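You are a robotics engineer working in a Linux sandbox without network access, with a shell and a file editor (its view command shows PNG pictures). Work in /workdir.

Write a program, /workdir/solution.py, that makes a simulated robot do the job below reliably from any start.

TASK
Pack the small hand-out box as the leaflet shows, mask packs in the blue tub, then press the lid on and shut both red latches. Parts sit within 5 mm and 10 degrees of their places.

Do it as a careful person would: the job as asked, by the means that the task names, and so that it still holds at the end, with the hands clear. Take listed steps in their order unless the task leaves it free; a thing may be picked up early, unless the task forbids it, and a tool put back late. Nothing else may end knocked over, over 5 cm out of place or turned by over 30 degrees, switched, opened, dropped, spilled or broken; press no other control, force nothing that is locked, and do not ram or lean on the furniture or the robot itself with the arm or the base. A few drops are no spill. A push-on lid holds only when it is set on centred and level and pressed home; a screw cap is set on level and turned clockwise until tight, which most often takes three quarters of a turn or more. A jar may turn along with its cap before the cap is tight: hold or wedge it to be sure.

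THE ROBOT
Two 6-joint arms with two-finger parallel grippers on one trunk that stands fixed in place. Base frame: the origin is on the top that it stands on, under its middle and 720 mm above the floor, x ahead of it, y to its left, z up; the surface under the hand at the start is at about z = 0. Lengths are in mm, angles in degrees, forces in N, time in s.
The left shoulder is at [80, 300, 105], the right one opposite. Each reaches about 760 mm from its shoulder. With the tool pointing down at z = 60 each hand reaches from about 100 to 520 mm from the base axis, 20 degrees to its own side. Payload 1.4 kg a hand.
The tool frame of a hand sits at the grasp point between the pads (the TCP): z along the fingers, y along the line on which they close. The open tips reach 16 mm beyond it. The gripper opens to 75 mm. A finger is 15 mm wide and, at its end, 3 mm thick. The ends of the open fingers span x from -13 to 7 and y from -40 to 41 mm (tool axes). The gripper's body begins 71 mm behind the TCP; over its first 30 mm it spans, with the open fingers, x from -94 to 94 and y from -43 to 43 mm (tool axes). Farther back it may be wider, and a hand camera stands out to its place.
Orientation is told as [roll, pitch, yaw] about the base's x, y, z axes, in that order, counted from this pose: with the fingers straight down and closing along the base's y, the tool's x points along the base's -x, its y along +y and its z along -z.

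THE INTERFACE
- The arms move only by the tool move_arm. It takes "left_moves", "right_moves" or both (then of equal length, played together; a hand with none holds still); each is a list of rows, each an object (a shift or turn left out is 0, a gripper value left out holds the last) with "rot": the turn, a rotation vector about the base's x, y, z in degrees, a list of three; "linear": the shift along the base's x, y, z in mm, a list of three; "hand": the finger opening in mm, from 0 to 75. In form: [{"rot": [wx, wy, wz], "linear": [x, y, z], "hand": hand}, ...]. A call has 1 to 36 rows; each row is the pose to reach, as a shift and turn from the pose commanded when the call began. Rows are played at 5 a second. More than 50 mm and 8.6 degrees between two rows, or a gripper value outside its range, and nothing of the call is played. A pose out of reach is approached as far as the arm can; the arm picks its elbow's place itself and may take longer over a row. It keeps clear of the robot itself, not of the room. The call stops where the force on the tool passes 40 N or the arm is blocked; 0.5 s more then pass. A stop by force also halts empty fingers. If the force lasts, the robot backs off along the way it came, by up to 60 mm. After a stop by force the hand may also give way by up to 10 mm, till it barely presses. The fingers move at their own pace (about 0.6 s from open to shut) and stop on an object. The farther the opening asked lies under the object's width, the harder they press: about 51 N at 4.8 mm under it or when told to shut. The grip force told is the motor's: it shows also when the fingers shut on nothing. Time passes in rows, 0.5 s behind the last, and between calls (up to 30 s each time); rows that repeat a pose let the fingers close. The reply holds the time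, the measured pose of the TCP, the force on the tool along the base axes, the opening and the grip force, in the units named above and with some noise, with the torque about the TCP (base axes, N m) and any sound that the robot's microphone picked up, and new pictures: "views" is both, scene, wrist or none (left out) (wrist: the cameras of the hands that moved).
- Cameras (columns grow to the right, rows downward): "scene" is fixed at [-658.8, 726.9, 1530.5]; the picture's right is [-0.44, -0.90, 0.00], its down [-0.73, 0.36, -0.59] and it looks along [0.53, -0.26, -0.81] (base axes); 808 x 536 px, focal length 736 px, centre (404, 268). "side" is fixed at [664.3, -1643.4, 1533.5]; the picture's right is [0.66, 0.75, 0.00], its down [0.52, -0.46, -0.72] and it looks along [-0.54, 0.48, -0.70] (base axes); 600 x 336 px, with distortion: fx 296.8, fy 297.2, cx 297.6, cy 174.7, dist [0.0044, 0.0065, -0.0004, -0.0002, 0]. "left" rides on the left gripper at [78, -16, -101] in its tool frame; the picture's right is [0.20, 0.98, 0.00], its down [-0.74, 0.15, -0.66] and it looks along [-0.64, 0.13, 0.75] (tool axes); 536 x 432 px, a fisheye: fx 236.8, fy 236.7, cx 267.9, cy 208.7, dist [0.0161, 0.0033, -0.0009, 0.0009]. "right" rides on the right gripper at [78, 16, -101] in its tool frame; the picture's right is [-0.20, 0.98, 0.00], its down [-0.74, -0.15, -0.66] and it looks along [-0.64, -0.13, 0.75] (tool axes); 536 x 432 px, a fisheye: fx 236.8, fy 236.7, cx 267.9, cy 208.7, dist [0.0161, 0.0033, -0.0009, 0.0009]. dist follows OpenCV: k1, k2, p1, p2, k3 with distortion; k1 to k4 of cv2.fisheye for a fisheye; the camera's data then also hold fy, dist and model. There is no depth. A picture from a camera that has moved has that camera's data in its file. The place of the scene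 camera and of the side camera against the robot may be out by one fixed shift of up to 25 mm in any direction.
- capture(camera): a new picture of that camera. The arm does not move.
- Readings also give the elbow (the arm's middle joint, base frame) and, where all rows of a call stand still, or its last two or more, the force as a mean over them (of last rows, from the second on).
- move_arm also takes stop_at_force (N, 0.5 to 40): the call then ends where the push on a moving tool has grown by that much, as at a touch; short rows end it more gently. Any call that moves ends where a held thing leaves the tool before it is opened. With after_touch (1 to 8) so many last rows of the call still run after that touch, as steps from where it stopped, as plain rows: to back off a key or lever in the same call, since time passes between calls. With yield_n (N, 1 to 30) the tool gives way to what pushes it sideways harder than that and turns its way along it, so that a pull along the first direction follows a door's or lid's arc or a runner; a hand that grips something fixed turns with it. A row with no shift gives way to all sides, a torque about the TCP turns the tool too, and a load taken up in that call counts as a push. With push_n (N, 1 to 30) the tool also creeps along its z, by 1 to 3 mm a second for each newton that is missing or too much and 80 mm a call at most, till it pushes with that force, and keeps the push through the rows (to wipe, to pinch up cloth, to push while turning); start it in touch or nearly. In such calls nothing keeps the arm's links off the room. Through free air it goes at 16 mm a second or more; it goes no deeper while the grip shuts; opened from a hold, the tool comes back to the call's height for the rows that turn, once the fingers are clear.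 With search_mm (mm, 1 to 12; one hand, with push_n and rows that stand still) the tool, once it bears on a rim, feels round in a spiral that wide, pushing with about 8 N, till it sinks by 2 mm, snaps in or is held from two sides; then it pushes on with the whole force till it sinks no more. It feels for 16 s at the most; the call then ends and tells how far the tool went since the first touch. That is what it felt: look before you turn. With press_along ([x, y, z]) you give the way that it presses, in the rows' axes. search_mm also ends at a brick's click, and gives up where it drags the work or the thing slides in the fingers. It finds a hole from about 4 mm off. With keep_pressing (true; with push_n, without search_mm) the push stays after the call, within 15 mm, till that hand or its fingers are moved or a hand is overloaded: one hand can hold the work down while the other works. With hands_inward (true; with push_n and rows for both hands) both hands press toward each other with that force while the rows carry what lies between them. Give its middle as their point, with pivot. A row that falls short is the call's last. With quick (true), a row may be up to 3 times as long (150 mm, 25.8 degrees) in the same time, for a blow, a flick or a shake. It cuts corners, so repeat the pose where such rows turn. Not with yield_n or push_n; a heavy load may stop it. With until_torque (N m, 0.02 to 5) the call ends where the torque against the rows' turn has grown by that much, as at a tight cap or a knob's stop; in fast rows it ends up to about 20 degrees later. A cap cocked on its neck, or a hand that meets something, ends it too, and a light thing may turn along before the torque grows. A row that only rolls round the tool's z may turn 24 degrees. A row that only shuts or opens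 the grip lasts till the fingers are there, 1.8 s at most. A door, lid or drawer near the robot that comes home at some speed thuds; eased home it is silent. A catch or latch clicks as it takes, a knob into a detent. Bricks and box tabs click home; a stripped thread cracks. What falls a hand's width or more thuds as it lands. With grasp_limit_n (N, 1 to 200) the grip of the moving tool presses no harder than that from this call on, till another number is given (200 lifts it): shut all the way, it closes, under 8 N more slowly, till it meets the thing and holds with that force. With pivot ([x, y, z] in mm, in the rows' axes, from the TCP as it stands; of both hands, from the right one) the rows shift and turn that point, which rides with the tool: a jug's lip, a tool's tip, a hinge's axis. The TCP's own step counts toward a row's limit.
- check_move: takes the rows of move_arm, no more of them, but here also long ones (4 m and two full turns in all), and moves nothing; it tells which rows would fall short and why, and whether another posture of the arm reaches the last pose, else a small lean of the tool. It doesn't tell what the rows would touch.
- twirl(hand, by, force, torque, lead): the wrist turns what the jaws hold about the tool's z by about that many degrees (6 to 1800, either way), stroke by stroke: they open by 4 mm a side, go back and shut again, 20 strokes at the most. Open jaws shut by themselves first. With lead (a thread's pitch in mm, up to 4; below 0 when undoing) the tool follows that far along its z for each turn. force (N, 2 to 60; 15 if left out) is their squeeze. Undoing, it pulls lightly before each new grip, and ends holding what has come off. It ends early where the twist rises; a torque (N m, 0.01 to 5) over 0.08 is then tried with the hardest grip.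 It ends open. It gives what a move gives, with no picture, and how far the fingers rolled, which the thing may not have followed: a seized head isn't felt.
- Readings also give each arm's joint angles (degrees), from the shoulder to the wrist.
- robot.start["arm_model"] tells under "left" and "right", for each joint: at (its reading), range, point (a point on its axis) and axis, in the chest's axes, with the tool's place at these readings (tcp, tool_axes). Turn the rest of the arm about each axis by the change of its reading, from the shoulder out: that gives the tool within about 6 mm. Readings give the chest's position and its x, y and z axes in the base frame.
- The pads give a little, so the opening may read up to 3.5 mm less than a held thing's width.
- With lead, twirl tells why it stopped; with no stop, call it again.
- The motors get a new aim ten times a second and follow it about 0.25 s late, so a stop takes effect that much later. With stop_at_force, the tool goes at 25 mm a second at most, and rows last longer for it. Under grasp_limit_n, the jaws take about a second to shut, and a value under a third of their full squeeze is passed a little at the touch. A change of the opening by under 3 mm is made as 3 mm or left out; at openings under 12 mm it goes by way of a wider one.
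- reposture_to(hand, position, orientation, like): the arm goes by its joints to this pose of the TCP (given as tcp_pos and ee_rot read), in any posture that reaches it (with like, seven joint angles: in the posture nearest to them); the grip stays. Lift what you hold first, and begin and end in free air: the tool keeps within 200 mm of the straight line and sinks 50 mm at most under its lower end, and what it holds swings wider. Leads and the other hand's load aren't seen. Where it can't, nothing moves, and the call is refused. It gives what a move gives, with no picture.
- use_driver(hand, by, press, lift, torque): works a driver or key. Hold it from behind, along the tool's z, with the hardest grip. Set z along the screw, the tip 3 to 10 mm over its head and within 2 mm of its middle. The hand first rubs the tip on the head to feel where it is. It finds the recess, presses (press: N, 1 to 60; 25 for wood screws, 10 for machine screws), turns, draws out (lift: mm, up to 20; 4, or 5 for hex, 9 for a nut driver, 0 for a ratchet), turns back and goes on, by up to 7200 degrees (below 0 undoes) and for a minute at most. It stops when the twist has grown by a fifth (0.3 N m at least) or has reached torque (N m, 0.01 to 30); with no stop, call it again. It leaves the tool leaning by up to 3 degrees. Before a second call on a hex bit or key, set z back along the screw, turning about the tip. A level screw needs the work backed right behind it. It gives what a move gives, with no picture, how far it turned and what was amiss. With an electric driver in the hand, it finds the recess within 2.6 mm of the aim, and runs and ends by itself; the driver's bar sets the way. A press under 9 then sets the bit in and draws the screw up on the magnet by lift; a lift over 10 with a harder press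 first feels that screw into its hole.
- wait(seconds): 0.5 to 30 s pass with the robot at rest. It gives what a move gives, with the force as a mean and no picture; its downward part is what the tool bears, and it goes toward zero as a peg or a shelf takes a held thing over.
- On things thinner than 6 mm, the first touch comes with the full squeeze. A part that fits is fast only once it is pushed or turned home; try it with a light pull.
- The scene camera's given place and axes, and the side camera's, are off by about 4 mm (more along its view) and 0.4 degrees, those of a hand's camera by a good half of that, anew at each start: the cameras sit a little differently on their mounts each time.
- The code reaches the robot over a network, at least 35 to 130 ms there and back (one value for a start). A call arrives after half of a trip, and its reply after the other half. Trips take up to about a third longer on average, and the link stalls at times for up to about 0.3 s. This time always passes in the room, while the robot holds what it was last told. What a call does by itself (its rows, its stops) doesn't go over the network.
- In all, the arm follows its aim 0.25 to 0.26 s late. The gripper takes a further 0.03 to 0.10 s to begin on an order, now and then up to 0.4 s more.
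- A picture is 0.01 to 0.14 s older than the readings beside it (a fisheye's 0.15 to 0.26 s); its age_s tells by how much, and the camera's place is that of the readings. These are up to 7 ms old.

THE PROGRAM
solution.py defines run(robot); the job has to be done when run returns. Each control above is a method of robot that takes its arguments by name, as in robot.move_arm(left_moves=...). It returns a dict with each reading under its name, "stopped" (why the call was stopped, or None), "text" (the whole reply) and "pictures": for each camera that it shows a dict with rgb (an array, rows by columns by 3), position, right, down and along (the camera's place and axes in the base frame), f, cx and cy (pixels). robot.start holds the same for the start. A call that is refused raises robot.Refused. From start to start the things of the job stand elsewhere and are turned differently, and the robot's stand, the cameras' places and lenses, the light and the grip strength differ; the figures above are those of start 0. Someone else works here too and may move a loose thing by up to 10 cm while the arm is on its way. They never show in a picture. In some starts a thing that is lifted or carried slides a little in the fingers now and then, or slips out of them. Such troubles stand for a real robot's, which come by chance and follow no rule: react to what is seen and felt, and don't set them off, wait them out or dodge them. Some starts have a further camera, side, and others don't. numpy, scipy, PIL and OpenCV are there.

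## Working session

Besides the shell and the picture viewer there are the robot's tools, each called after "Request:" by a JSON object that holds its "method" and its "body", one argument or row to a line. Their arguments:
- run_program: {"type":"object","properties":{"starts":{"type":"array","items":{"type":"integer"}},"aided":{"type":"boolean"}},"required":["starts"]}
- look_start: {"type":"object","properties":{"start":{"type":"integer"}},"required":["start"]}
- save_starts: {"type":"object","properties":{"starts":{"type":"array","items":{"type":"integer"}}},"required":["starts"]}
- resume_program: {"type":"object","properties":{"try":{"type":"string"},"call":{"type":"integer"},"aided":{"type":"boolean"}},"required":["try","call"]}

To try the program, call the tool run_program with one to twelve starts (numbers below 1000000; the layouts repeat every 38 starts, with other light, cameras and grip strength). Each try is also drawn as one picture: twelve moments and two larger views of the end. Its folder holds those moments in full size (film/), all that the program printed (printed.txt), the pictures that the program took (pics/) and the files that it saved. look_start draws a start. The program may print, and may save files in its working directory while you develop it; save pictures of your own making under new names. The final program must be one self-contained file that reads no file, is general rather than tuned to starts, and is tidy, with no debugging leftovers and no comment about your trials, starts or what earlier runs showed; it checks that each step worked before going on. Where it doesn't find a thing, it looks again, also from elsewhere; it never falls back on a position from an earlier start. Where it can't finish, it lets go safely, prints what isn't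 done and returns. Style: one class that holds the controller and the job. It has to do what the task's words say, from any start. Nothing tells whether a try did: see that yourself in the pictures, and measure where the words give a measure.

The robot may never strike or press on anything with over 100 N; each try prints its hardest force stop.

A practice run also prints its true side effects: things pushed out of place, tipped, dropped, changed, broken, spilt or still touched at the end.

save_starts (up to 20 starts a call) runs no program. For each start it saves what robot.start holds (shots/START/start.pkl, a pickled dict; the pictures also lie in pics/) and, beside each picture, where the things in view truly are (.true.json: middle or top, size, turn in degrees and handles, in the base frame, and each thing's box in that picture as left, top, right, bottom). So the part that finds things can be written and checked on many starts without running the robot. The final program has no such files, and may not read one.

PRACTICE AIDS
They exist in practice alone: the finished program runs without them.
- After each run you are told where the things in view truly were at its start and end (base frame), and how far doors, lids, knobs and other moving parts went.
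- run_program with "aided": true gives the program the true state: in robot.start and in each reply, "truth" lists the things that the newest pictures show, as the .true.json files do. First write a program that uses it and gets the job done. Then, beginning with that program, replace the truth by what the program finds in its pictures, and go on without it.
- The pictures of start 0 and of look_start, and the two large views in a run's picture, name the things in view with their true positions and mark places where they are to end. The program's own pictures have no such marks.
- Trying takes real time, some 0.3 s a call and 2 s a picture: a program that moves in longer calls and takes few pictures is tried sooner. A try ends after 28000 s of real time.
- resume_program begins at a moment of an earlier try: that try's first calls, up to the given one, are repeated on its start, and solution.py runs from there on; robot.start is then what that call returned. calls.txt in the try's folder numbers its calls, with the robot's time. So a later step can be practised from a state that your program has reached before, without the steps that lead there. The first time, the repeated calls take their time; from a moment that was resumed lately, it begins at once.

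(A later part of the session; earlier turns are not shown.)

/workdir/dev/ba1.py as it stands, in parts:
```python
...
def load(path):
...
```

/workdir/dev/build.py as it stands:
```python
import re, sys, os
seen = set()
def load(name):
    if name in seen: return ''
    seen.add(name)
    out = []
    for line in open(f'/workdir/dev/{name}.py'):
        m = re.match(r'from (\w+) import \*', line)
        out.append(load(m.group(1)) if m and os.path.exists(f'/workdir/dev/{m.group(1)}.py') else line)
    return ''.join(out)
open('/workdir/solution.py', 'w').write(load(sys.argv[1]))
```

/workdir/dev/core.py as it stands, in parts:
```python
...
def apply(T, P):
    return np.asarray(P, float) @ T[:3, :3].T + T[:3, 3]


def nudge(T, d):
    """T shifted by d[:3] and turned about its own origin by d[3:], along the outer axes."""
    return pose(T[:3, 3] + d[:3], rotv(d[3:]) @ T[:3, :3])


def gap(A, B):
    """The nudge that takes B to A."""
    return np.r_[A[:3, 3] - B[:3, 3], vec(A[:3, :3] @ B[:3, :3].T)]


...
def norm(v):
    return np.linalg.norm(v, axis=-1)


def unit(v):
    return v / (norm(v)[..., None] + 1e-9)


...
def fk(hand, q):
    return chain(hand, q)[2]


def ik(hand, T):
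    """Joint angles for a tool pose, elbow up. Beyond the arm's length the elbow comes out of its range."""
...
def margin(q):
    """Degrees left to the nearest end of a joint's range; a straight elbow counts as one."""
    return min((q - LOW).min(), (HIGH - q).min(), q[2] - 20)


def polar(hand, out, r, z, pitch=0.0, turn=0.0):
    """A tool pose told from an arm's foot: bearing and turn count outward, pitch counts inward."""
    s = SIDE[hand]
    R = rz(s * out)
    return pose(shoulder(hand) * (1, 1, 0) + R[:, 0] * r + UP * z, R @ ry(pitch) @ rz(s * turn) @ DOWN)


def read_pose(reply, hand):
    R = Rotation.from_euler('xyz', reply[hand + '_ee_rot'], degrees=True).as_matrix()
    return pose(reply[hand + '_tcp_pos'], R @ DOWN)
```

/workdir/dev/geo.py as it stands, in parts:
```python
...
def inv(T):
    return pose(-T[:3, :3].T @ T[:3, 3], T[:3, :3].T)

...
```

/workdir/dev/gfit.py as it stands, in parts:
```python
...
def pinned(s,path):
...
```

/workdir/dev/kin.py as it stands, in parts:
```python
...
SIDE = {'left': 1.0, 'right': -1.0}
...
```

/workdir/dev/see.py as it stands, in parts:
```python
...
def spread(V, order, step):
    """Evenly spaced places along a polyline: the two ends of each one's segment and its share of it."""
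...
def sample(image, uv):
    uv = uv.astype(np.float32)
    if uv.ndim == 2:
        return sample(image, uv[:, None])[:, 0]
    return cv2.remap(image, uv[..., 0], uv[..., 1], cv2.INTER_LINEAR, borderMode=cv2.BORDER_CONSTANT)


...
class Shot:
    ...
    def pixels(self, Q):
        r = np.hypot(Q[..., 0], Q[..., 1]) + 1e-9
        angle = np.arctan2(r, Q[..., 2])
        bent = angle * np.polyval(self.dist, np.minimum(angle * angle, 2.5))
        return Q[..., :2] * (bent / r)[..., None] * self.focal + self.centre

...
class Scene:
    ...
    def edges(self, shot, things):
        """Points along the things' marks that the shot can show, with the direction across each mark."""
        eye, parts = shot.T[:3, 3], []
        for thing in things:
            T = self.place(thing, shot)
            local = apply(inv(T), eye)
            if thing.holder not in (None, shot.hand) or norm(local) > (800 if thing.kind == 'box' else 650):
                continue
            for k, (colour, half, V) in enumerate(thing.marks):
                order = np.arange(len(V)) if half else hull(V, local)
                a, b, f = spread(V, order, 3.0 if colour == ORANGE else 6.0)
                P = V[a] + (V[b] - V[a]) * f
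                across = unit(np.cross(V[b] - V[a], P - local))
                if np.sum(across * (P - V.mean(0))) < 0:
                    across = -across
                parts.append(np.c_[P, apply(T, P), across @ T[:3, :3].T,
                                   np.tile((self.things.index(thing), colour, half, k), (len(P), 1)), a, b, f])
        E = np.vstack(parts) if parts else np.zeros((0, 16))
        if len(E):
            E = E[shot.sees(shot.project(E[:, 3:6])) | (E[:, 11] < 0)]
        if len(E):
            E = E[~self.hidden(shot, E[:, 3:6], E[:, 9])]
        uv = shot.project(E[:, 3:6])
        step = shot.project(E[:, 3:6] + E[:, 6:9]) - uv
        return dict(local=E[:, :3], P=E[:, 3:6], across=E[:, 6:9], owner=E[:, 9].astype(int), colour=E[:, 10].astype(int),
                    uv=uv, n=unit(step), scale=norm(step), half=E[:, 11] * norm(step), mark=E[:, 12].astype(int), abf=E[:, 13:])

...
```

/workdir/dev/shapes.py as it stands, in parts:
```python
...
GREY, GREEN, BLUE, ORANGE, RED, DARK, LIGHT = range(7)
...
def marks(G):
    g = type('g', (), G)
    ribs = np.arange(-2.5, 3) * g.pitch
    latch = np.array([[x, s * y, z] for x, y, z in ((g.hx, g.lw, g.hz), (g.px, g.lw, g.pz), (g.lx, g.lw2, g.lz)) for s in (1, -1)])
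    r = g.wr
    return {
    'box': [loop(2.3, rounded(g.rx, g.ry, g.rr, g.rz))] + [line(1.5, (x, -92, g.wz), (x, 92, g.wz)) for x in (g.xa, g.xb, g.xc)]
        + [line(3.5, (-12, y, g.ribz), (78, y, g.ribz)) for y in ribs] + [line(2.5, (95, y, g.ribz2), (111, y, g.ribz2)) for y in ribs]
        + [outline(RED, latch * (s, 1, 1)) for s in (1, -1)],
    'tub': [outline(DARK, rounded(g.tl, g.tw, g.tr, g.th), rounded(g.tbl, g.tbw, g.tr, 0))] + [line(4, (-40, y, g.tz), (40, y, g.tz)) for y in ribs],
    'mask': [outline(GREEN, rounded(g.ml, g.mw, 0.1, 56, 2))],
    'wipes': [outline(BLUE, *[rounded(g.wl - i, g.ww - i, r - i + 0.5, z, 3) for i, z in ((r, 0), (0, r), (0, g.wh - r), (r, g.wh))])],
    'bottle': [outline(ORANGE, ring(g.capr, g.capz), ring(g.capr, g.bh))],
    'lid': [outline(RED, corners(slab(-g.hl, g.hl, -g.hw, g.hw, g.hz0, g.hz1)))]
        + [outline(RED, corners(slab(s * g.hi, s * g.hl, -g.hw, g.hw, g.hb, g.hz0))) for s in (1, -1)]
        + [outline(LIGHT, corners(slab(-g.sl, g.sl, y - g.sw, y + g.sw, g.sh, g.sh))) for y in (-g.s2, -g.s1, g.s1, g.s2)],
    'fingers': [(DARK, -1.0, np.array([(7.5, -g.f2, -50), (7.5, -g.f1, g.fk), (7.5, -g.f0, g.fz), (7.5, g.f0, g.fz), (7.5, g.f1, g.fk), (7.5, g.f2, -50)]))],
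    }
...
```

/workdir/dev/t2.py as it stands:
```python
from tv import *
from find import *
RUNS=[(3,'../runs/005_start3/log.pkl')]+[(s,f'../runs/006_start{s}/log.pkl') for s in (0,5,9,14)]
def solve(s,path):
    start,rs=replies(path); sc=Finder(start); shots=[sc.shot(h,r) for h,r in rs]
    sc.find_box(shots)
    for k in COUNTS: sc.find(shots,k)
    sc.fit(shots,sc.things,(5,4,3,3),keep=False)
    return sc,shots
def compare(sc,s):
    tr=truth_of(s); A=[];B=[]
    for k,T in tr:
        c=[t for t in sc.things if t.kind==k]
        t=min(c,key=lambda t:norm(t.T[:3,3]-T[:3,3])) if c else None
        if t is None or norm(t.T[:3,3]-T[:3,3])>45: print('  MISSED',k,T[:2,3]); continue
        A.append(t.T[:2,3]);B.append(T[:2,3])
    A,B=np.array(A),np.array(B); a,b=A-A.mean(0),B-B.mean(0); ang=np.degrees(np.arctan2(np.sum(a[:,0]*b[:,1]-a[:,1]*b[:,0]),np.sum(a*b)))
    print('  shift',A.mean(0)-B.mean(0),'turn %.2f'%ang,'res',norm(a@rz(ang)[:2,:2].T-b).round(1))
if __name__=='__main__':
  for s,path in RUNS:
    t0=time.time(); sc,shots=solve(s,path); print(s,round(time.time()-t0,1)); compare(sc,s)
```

View /workdir/v/a.png

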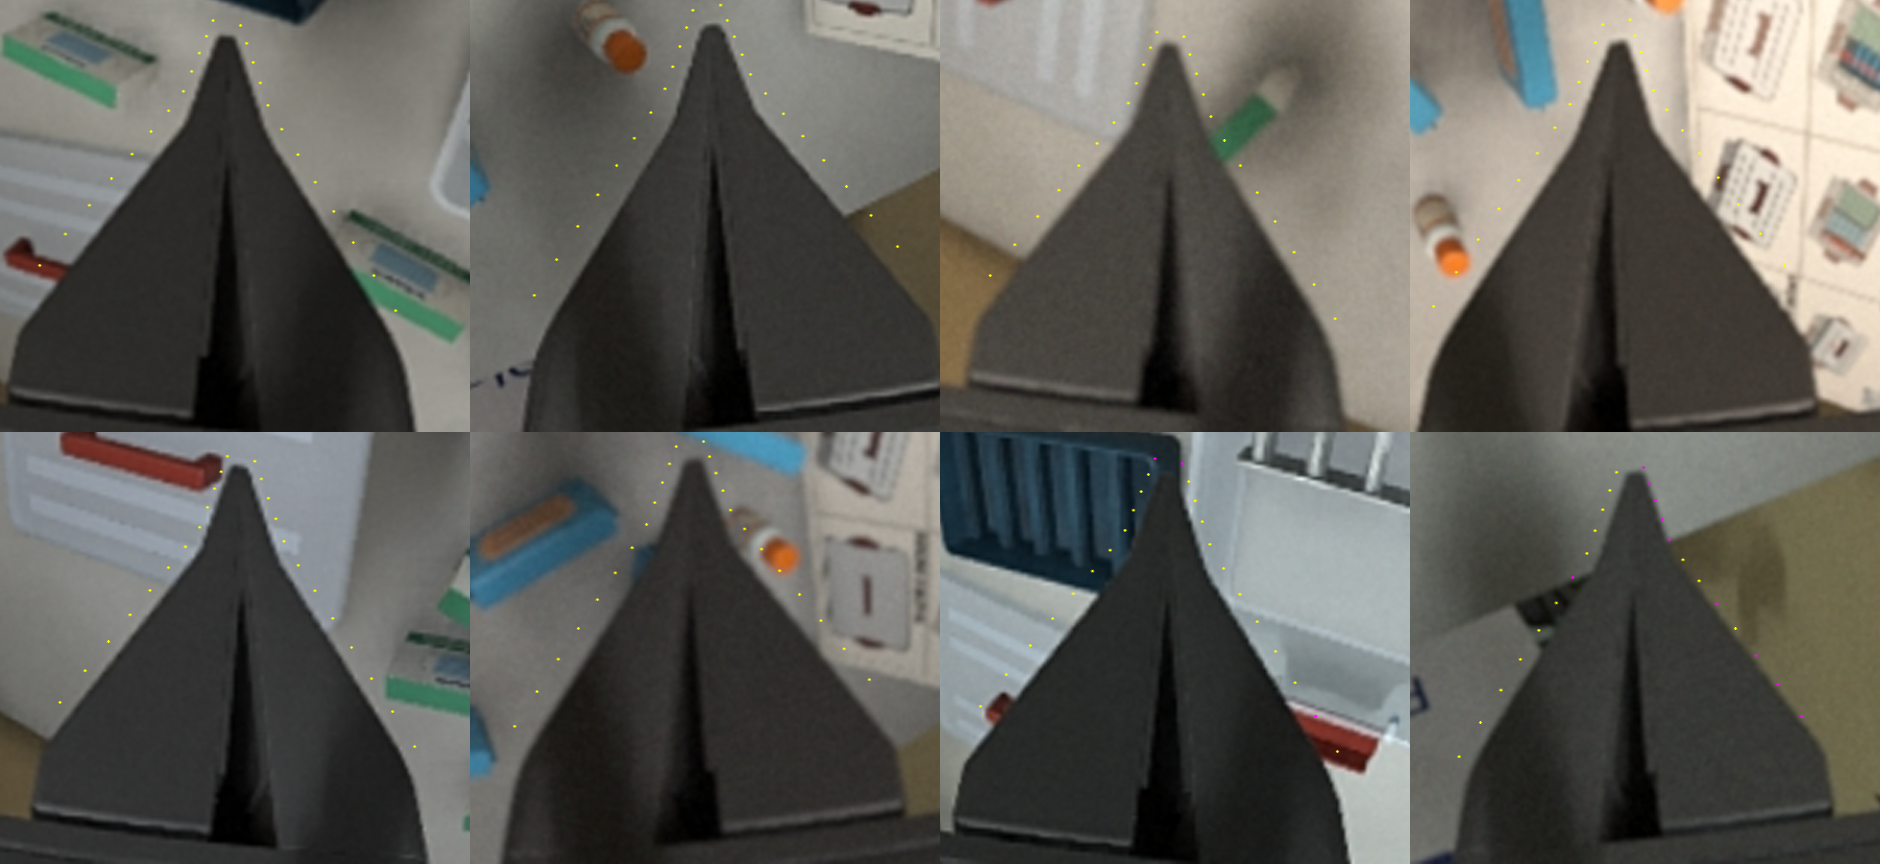

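```bash
cd /workdir/dev; cat > a.py <<'E'
from gfit import *
from scipy.optimize import minimize
import io,contextlib
D=[]
for r in RUNS[1:]:
    with contextlib.redirect_stdout(io.StringIO()): sc,shots=pinned(*r)
    th=[t for t in sc.things if t.kind!='fingers']
    sc.fit(shots,th,(5,4,3,3,3),keep=True)
    for h in SIDE:
        ss=[x for x in shots if x.hand==h and x.width<1]
        Y=np.median([x.rgb.mean(2) for x in ss],0).astype(np.float32)
        D.append((ss[0],inv(ss[0].T)@ss[0].tool,cv2.GaussianBlur(Y,(0,0),0.8)))
    print([round(x.width,1) for x in shots])
def poly(p):
    V=np.array([(p[4],-p[5],-42),(p[2],-p[3],-9),(p[0],-p[1],16),(p[0],p[1],16),(p[2],p[3],-9),(p[4],p[5],-42)])
    a,b,f=spread(V,np.arange(6),1.5); return V[a]+(V[b]-V[a])*f, V[b]-V[a]
def score(p,d,sg,o=(0,0)):
    sh,M,Y=d; P,t=poly(p); uv=sh.pixels(apply(M,P)); tt=unit(sh.pixels(apply(M,P+0.01*t))-uv); n=np.c_[tt[:,1],-tt[:,0]]
    uv=uv+o
    return np.abs(np.mean(sample(Y,uv+sg*n)-sample(Y,uv-sg*n)))
p=np.array([6,1.8,6,6,6,18.]); O=np.zeros((len(D),2))
for sg in (4,2.5,1.5,1,1):
    p=minimize(lambda p:-sum(score(p,d,sg,o) for d,o in zip(D,O)),p,method='Nelder-Mead',options=dict(initial_simplex=np.vstack([p,p+np.eye(6)]))).x
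    O=np.array([minimize(lambda o:-score(p,d,sg,o),o,method='Nelder-Mead',options=dict(initial_simplex=np.vstack([o,o+np.eye(2)]))).x for d,o in zip(D,O)])
    print(p,O.T.round(1).tolist()); O[:,1]-=O[:,1].mean()
E
python3 a.py
```

```text
[0.0, 0.0, 0.0, 0.0, 0.0, 0.0, 0.0, 0.0, 0.0, 0.0, 0.0, 0.0, 0.0, 0.0, 0.0, 0.0]
[0.0, 0.0, 0.0, 0.0, 0.0, 0.0, 0.0, 0.0, 0.0, 0.0, 0.0, 0.0, 0.0, 0.0, 0.0, 0.0]
[0.0, 0.0, 0.0, 0.0, 0.0, 0.0, 0.0, 0.0, 19.9, 45.1, 74.9, 0.0, 0.0, 0.0, 0.0, 0.0, 0.0, 0.0, 0.0, 19.9, 45.1, 74.9]
[0.0, 0.0, 0.0, 0.0, 0.0, 0.0, 0.0, 0.0, 0.0, 0.0, 0.0, 0.0, 0.0, 0.0, 0.0, 0.0]
[ 3.68  1.76  4.22  6.1   6.66 17.84] [[0.5, 2.0, 0.7, -0.7, 2.0, 0.3, 2.3, 0.6], [0.2, 1.8, -1.0, 2.8, -1.8, 1.1, -0.1, -4.7]]
[ 4.47  1.57  3.45  6.37  6.   18.35] [[1.6, 0.7, 0.9, -0.6, 0.9, -0.0, 1.2, 0.7], [0.3, 2.2, -1.2, 3.2, -1.9, 1.5, 0.3, -4.2]]
[ 4.28  1.84  3.57  6.26  5.49 18.62] [[1.6, 0.6, 1.0, -0.7, 0.8, -0.0, 1.2, 0.7], [0.3, 2.1, -1.2, 3.2, -2.1, 1.5, 0.2, -4.2]]
[ 4.29  1.86  3.54  6.27  5.25 18.82] [[1.7, 0.5, 1.1, -0.7, 0.8, -0.1, 1.2, 0.7], [0.3, 2.0, -1.1, 3.3, -2.0, 1.6, 0.2, -4.2]]
[ 4.26  1.88  3.41  6.33  5.15 18.88] [[1.7, 0.5, 1.1, -0.8, 0.9, -0.2, 1.3, 0.6], [0.3, 2.1, -1.1, 3.4, -2.0, 1.6, 0.2, -4.2]]
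```

```bash
cd /workdir/dev; python3 - <<'E'
s=open('shapes.py').read()
s=s.replace("np.array([(7.5, -g.f2, -50), (7.5, -g.f1, g.fk), (7.5, -g.f0, g.fz), (7.5, g.f0, g.fz), (7.5, g.f1, g.fk), (7.5, g.f2, -50)])",
 "np.array([(5.1, -18.9, -42), (3.5, -6.3, -9), (4.3, -1.9, 16), (4.3, 1.9, 16), (3.5, 6.3, -9), (5.1, 18.9, -42)])")
open('shapes.py','w').write(s)
s=open('see.py').read()
s=s.replace("3.0 if colour == ORANGE else 6.0","3.0 if colour == ORANGE or half < 0 else 6.0")
open('see.py','w').write(s)
E
cat > a.py <<'E'
from tv import *
for path in ['../runs/006_start9/log.pkl','../runs/006_start0/log.pkl']:
    log=pickle.load(open(path,'rb'))
    for h in SIDE:
        prev=ik(h,log[0]['cmd'][h]); print(path,h)
        for e in log[1:]:
            if e['hand']!=h: continue
            qc=ik(h,e['cmd'][h]); qm=ik(h,read_pose(e['r'],h))
            print(' dq',(qc-prev).round(0),'lag',(qc-qm),'F',e['r'][h+'_ft_force']); prev=qc
E
python3 a.py; python3 - <<'E'
import pickle
log=pickle.load(open('/workdir/runs/006_start9/log.pkl','rb'))
print(log[3]['r']['text'])
E
```

```text
../runs/006_start9/log.pkl left
 dq [-37. -35.   9.  -0.  -5.  89.] lag [ 0.14 -0.29  0.19  0.31 -0.21  0.73] F [2.0, 1.2, 3.4]
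 dq [41.  6. -8.  0.  0.  1.] lag [ 0.39 -0.05 -0.25  0.31  0.54  0.55] F [-3.0, 0.8, -4.4]
 dq [40. -0.  0.  0.  0.  0.] lag [-0.21  0.21 -0.03  0.17  0.44  0.11] F [-1.9, 2.9, -4.2]
 dq [  5.  11.  14.   3.   5. -91.] lag [ 0.06 -0.02  0.5   0.22  0.49 -0.64] F [-0.2, 0.6, 1.2]
 dq [  5. -11. -14.  -3.   5. -91.] lag [ 0.02 -0.38  0.33 -0.72  0.49 -0.79] F [1.8, -0.9, 1.3]
 dq [-35.   0.   0.   0.   0.   0.] lag [ 0.02  0.31 -0.63 -0.25 -0.23 -0.41] F [2.3, -0.8, 2.3]
 dq [-20. -11.  12.   1.  -5.  91.] lag [-0.   -0.15  0.12  0.43 -0.34  0.54] F [1.4, -0.3, 2.5]
 dq [-44.  -5.  26.   0.  -0.  31.] lag [ 0.34 -0.07  0.03  0.41 -0.31  0.99] F [0.4, 0.6, 0.7]
 dq [0. 0. 0. 0. 0. 0.] lag [ 0.33 -0.05  0.01  0.4  -0.32  0.88] F [1.4, 1.1, 1.8]
 dq [0. 0. 0. 0. 0. 0.] lag [ 0.31 -0.1   0.01  0.37 -0.27  0.86] F [1.7, -0.5, 1.6]
 dq [0. 0. 0. 0. 0. 0.] lag [ 0.29 -0.09  0.    0.36 -0.27  0.84] F [0.2, 0.9, 1.2]
 dq [  9.   3. -16.  -4.   0. -31.] lag [ 0.03 -0.02  0.05 -0.53 -0.16 -0.73] F [-2.4, -0.3, -3.1]
../runs/006_start9/log.pkl right
 dq [ -0. -41.  24.  -2.   0.  -1.] lag [-0.34  0.05 -0.48 -0.17  0.19 -0.6 ] F [2.5, 0.5, 2.0]
 dq [-16.   6. -15.   2.  -5.  90.] lag [ 0.03  0.16 -0.17  0.63 -0.52  0.73] F [-1.8, 0.6, -2.7]
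 dq [21.  6. -8.  0.  0.  1.] lag [-0.13 -0.11 -0.17  0.62  0.21  0.33] F [-2.5, 0.1, -3.8]
 dq [40. -0.  0.  0.  0.  0.] lag [ 0.34 -0.02 -0.17  0.6   0.42  0.51] F [-2.0, -2.2, -3.0]
 dq [  5.  11.  14.   3.   5. -91.] lag [ 0.11  0.31  0.03  0.27  0.49 -0.69] F [0.7, 0.0, 0.8]
 dq [  5. -11. -14.  -3.   5. -91.] lag [ 0.04 -0.08 -0.18 -0.62  0.49 -0.79] F [0.6, 0.6, -1.8]
 dq [-35.   0.   0.   0.   0.   0.] lag [-0.01  0.34 -0.54 -0.17 -0.15 -0.47] F [-0.8, -0.8, -2.3]
 dq [-20. -11.  12.   1.  -5.  91.] lag [ 0.3   0.08 -0.02  0.55 -0.07  0.9 ] F [2.6, 1.2, 2.2]
 dq [-19.  -5.  26.   0.  -0.  31.] lag [ 0.05 -0.13 -0.02  0.15 -0.35  0.8 ] F [1.8, -0.3, 0.3]
 dq [0. 0. 0. 0. 0. 0.] lag [ 0.22 -0.2  -0.    0.12 -0.3   0.76] F [0.2, 0.0, 1.4]
 dq [0. 0. 0. 0. 0. 0.] lag [ 0.4  -0.17 -0.05  0.19 -0.21  0.84] F [-0.2, 0.5, 0.1]
 dq [0. 0. 0. 0. 0. 0.] lag [ 0.31 -0.14 -0.07  0.18 -0.21  0.75] F [0.7, -0.9, 0.4]
 dq [ 19.   3. -16.  -4.   0. -31.] lag [ 0.06  0.3  -0.37 -0.43  0.22 -0.51] F [-2.1, -0.6, -2.9]
../runs/006_start0/log.pkl left
 dq [-37. -34.   8.   1.  -5.  89.] lag [-0.09  0.06 -0.04  0.32 -0.49  0.37] F [1.0, -0.2, 1.3]
 dq [41.  6. -8.  0.  0.  1.] lag [-0.19 -0.   -0.28  0.31  0.32  0.35] F [1.9, -0.2, 1.0]
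 dq [40. -0.  0.  0.  0.  0.] lag [-0.09 -0.06  0.24  0.17  0.17  0.05] F [-2.3, 2.4, -4.1]
 dq [  5.  11.  14.   3.   5. -91.] lag [ 0.16  0.02  0.18  0.2   0.6  -0.34] F [-1.4, 0.6, -0.6]
 dq [  5. -11. -14.  -3.   5. -91.] lag [-0.01  0.21 -0.43 -0.14  0.47 -0.57] F [2.0, -2.1, 3.7]
 dq [-35.   0.   0.   0.   0.   0.] lag [-0.22 -0.02  0.15 -0.11 -0.19 -0.53] F [-0.4, 0.1, 0.2]
 dq [-20. -11.  12.   1.  -5.  91.] lag [-0.23  0.02 -0.03  0.42 -0.61  0.6 ] F [-1.9, 0.2, -2.5]
 dq [-44.  -5.  26.   0.  -0.  31.] lag [ 0.12 -0.16  0.25  0.22 -0.42  0.57] F [2.2, 1.3, 1.4]
 dq [  9.   3. -16.  -4.   0. -31.] lag [-0.01  0.04 -0.09 -0.45 -0.14 -0.67] F [-3.0, -1.5, -3.3]
../runs/006_start0/log.pkl right
 dq [ -0. -40.  23.  -2.   0.  -1.] lag [-0.08 -0.25  0.3  -0.65  0.21 -0.26] F [2.6, 0.4, 1.6]
 dq [-16.   6. -15.   2.  -5.  90.] lag [ 0.09  0.08 -0.21  0.45 -0.36  0.85] F [-2.2, 1.8, -3.1]
 dq [21.  6. -8.  0.  0.  1.] lag [-0.04  0.14 -0.08  0.46  0.08  0.49] F [-0.9, -0.2, -1.7]
 dq [40. -0.  0.  0.  0.  0.] lag [ 0.02 -0.04  0.23  0.36  0.14  0.18] F [-1.0, -1.2, -2.6]
 dq [  5.  11.  14.   3.   5. -91.] lag [ 0.14  0.05  0.25  0.2   0.5  -0.46] F [0.7, -0.7, 1.5]
 dq [  5. -11. -14.  -3.   5. -91.] lag [-0.13 -0.03 -0.41 -0.54  0.19 -0.72] F [1.1, -0.5, -3.6]
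 dq [-35.   0.   0.   0.   0.   0.] lag [ 0.1   0.13 -0.2  -0.39  0.08 -0.25] F [1.7, 0.6, 2.5]
 dq [-20. -11.  12.   1.  -5.  91.] lag [-0.09 -0.29  0.49  0.11 -0.3   0.64] F [2.0, 1.6, 3.3]
 dq [-19.  -5.  26.   0.  -0.  31.] lag [-0.05 -0.29  0.32  0.19 -0.37  0.7 ] F [2.2, 0.0, 0.9]
 dq [ 19.   3. -16.  -4.   0. -31.] lag [ 0.26 -0.02 -0.11 -0.56  0.19 -0.32] F [-0.4, 1.1, -2.0]
t: 8.4
left_tcp_pos: [379.6, 215.2, 299.2]
left_ee_rot: [-27.7, 4.9, 83.5]
left_ft_force: [-3.0, 0.8, -4.4]
left_mean force: [-2.89, -0.19, -3.46]
left_torque: [0.0, 0.0, -0.09]
left_width: 0.0
left_gripper_force: 43.5
left_joint angles: [4.6, -3.2, 0.0, 73.5, 82.1, 84.8, 90.6]
left_elbow: [65.3, 299.9, 369.1]
right_tcp_pos: [278.2, -297.7, 217.5]
right_ee_rot: [0.4, -19.5, -0.3]
right_ft_force: [2.2, 0.6, 1.2]
right_mean force: [1.53, 0.25, 1.73]
right_torque: [0.0, 0.01, -0.06]
right_width: 0.0
right_gripper_force: 43.5
right_joint angles: [0.4, -15.9, 0.0, 96.3, 80.1, 89.8, 0.6]
right_elbow: [8.0, -299.9, 359.2]
left joints allow a turn about the tool's z of: [70.0, -20.0]
chest position: [0.1, -0.1, 105.0]
chest axes: [[1.0, 0.0, 0.0], [0.0, 1.0, 0.0], [0.0, 0.0, 1.0]]
head pan, tilt: [6.4, 54.7]
```

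```bash
cd /workdir/dev; cat > run3.py <<'E'
from core import *
import pickle
class X:
    def __init__(s, robot):
        s.robot = robot; s.r = robot.start
        s.cmd = {h: read_pose(s.r, h) for h in SIDE}
        s.log = [dict(r=s.r, cmd=dict(s.cmd), tag='start')]
    def rows(s, h, Ts, views='none', width=None, tag='', **kw):
        while Ts:
            part, Ts = Ts[:36], Ts[36:]
            c = s.cmd[h]
            rows = [dict(linear=gap(t,c)[:3].tolist(), rot=gap(t,c)[3:].tolist()) for t in part]
            if width is not None:
                for row in rows: row['hand'] = width
            s.r = s.robot.move_arm(**{h + '_moves': rows}, views='none' if Ts else views, **kw)
            s.cmd[h] = part[-1]
            s.log.append(dict(r=s.r, cmd=dict(s.cmd), tag=tag, hand=h))
            if s.r['stopped'] or 'reach' in s.r['text']: print(tag, s.r['stopped'], '|', [l for l in s.r['text'].split('\n') if not l.startswith(('left','right','chest','head'))])
    def go(s, h, T, views='none', hold=2, **kw):
        q0, q1 = ik(h, s.cmd[h]), ik(h, T)
        for n in range(1, 60):
            Ts = [fk(h, q0 + (q1 - q0) * k / n) for k in range(n + 1)]
            if all(norm(gap(a,b)[:3]) < 45 and norm(gap(a,b)[3:]) < 8 for a, b in zip(Ts, Ts[1:])): break
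        s.rows(h, Ts[1:] + [T] * hold, views, **kw)
    def step(s,h,d,n=1,hold=0,**kw):
        c=s.cmd[h]; d=np.r_[d,0,0,0]
        s.rows(h,[nudge(c,d*k/n) for k in range(1,n+1)]+[nudge(c,d)]*hold,**kw)
def run(robot):
    x = X(robot)
    x.go('right', polar('right',-35,230,170,0,0),width=30)
    x.go('left', polar('left',-45,300,300,-40,0),width=0)
    x.go('left', polar('left',-68,400,330,-85,0),'wrist',width=0,tag='p0')
    for t in (-100,-45,45,100):
        x.go('right', polar('right',-35,230,170,0,t),width=30)
        x.step('left',(0,0,0),views='wrist',tag='p')
    x.go('left', polar('left',-20,300,300,-40,0),width=0)
    h='left'
    for P in (polar(h,-35,330,150,-5,20),polar(h,-20,480,150,-25,-50)):
        x.go(h,P,tag='arrive',hold=0)
        x.step(h,(0,0,0),tag='hold');x.step(h,(0,0,0),tag='hold')
        for d in [(1,0,0)]*4+[(-1,0,0)]*5+[(0,1,0)]*4+[(0,-1,0)]*5+[(0,0,-1)]*4+[(0,0,1)]*5: x.step(h,d,tag='small')
        for n in (1,3,8):
            x.step(h,(0,0,-30),n,tag='down%d'%n); x.step(h,(0,0,0),tag='hold'); x.step(h,(0,0,30),n,tag='up%d'%n); x.step(h,(0,0,0),tag='hold')
    x.go(h,polar(h,60,220,150,0,0),tag='arrive'); x.go(h,polar(h,60,220,40,0,0),tag='arrive')
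    for F in (5,12):
        x.step(h,(0,0,-50),10,tag='touch%d'%F,stop_at_force=F)
        x.step(h,(0,0,0),tag='hold'); x.step(h,(0,0,0),tag='hold'); x.step(h,(0,0,20),2,tag='up'); x.step(h,(0,0,0),tag='hold')
        x.cmd[h]=read_pose(x.r,h)
    for i in range(16): x.step(h,(0,0,-2.5),tag='press')
    x.step(h,(0,0,100),4,tag='up')
    pickle.dump(x.log, open('log.pkl', 'wb'))
E
python3 build.py run3; python3 -c "
from core import *
for h,a in (('left',(-68,400,330,-85,0)),('left',(-45,300,300,-40,0)),('right',(-35,230,170,0,100)),('left',(-35,330,150,-5,20)),('left',(-20,480,150,-25,-50)),('left',(60,220,150,0,0))): T=polar(h,*a); print(T[:3,3].round(),ik(h,T).round(),margin(ik(h,T)))
"; grep -A5 -E '^(2|3|4)$' ../v/layouts.txt | grep mask
```

```text
[210. -71. 330.] [ 68. -23. 116.   2.  90.   0.] 58.88933886157369
[272.  88. 300.] [ 45. -10.  78.  72.  90.  -0.] 16.02649816552912
[ 248. -168.  170.] [ 24.  -9. 103.  86.  90.  89.] 1.5724256973504538
[330. 111. 150.] [33. 18. 78. 80. 90. 18.] 8.383831901639269
[511. 136. 150.] [ 24.  32.  61.  63.  92. -46.] 25.30161787503355
[170. 491. 150.] [-60.  -2. 100.  81.  90.  -0.] 6.893561624475055
    face mask pack [(334, 208, 167), (336, 265, 2), (224, 455, -57), (138, 222, -92), (353, 417, -74)]
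    mask tub [(571, 86, -173)]
    face mask pack [(195, 203, 176), (330, 292, 21), (302, 345, 2), (351, 546, -92), (171, 371, -9)]
    mask tub [(528, 49, 160)]
    face mask pack [(305, 237, -14), (319, 288, -6), (331, 404, -60), (338, 558, 119), (149, 410, 128)]
    mask tub [(631, 37, 133)]
```

```bash
cd /workdir/dev; sed -i "s/polar('left',-68,400,330,-85,0)/polar('left',-62,300,270,-78,0)/" run3.py; python3 build.py run3; python3 -c "
from core import *
T=polar('left',-62,300,270,-78,0); print(T[:3,3].round(),ik('left',T).round(),margin(ik('left',T)))"
```

```text
[201.  35. 270.] [ 62. -45. 132.  15.  90.   0.] 42.60149586819324
```

Request:
{"method": "run_program", "body": {
  "starts": [3]
}}

```text
start 3: the program ran to its end; ended at 136 s after 125 calls; force stops 1, the hardest at 42 N; side effects: none; picture: runs/007_start3/film.png
truly, at the start (base frame, mm): hand-out box middle [275.0, 5.0, 38.0], turned -84.0 degrees; mask tub middle [528.0, 49.0, 22.0], turned 160.0 degrees; face mask pack middle [195.0, 203.0, 28.0], turned 176.0 degrees; pocket wipes pack middle [471.0, -215.0, 28.0], turned -152.0 degrees; pocket gel bottle middle [487.0, -327.0, 33.0], turned 21.0 degrees; face mask pack middle [330.0, 292.0, 28.0], turned 21.0 degrees; pocket wipes pack middle [170.0, -250.0, 28.0], turned -172.0 degrees; pocket gel bottle middle [449.0, -434.0, 33.0], turned -21.0 degrees; face mask pack middle [302.0, 345.0, 28.0], turned 2.0 degrees; pocket wipes pack middle [206.0, -513.0, 28.0], turned -45.0 degrees; pocket gel bottle middle [540.0, -348.0, 33.0], turned -177.0 degrees; face mask pack middle [351.0, 546.0, 28.0], turned -92.0 degrees; pocket wipes pack middle [287.0, -305.0, 28.0], turned 154.0 degrees; pocket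 gel bottle middle [321.0, -464.0, 33.0], turned -95.0 degrees; face mask pack middle [171.0, 371.0, 28.0], turned -9.0 degrees; pocket wipes pack middle [406.0, -567.0, 28.0], turned -27.0 degrees
truly, at the end (base frame, mm): hand-out box middle [275.0, 5.0, 38.0], turned -84.0 degrees; mask tub middle [528.0, 49.0, 22.0], turned 160.0 degrees; face mask pack middle [195.0, 203.0, 28.0], turned 176.0 degrees; pocket wipes pack middle [471.0, -215.0, 28.0], turned -152.0 degrees; pocket gel bottle middle [487.0, -327.0, 33.0], turned 21.0 degrees; face mask pack middle [330.0, 292.0, 28.0], turned 21.0 degrees; pocket wipes pack middle [170.0, -250.0, 28.0], turned -172.0 degrees; pocket gel bottle middle [449.0, -434.0, 33.0], turned -21.0 degrees; face mask pack middle [302.0, 345.0, 28.0], turned 2.0 degrees; pocket wipes pack middle [206.0, -513.0, 28.0], turned -45.0 degrees; pocket gel bottle middle [540.0, -348.0, 33.0], turned -177.0 degrees; face mask pack middle [351.0, 546.0, 28.0], turned -92.0 degrees; pocket wipes pack middle [287.0, -305.0, 28.0], turned 154.0 degrees; pocket gel bottle middle [321.0, -464.0, 33.0], turned -95.0 degrees; face mask pack middle [171.0, 371.0, 28.0], turned -9.0 degrees; pocket wipes pack middle [406.0, -567.0, 28.0], turned -27.0 degrees
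touch5 stopped in row 7 (left hand): the force on the tool changed by as much as was asked; the commanded pose now lies on the row's line, as far along as the tool got | ['t: 112.1', "stopped in row 7 (left hand): the force on the tool changed by as much as was asked; the commanded pose now lies on the row's line, as far along as the tool got"]
touch12 stopped in row 7 (left hand): the force on the tool changed by as much as was asked; the commanded pose now lies on the row's line, as far along as the tool got | ['t: 117.6', "stopped in row 7 (left hand): the force on the tool changed by as much as was asked; the commanded pose now lies on the row's line, as far along as the tool got"]
press stopped in row 1 (left hand): the force on the tool passed its limit at 42 N (the readings are from after the stop); the commanded pose is now the measured one | ['t: 133.8', 'stops so far: 1, the hardest at 42 N', 'stopped in row 1 (left hand): the force on the tool passed its limit at 42 N (the readings are from after the stop); the commanded pose is now the measured one']
```

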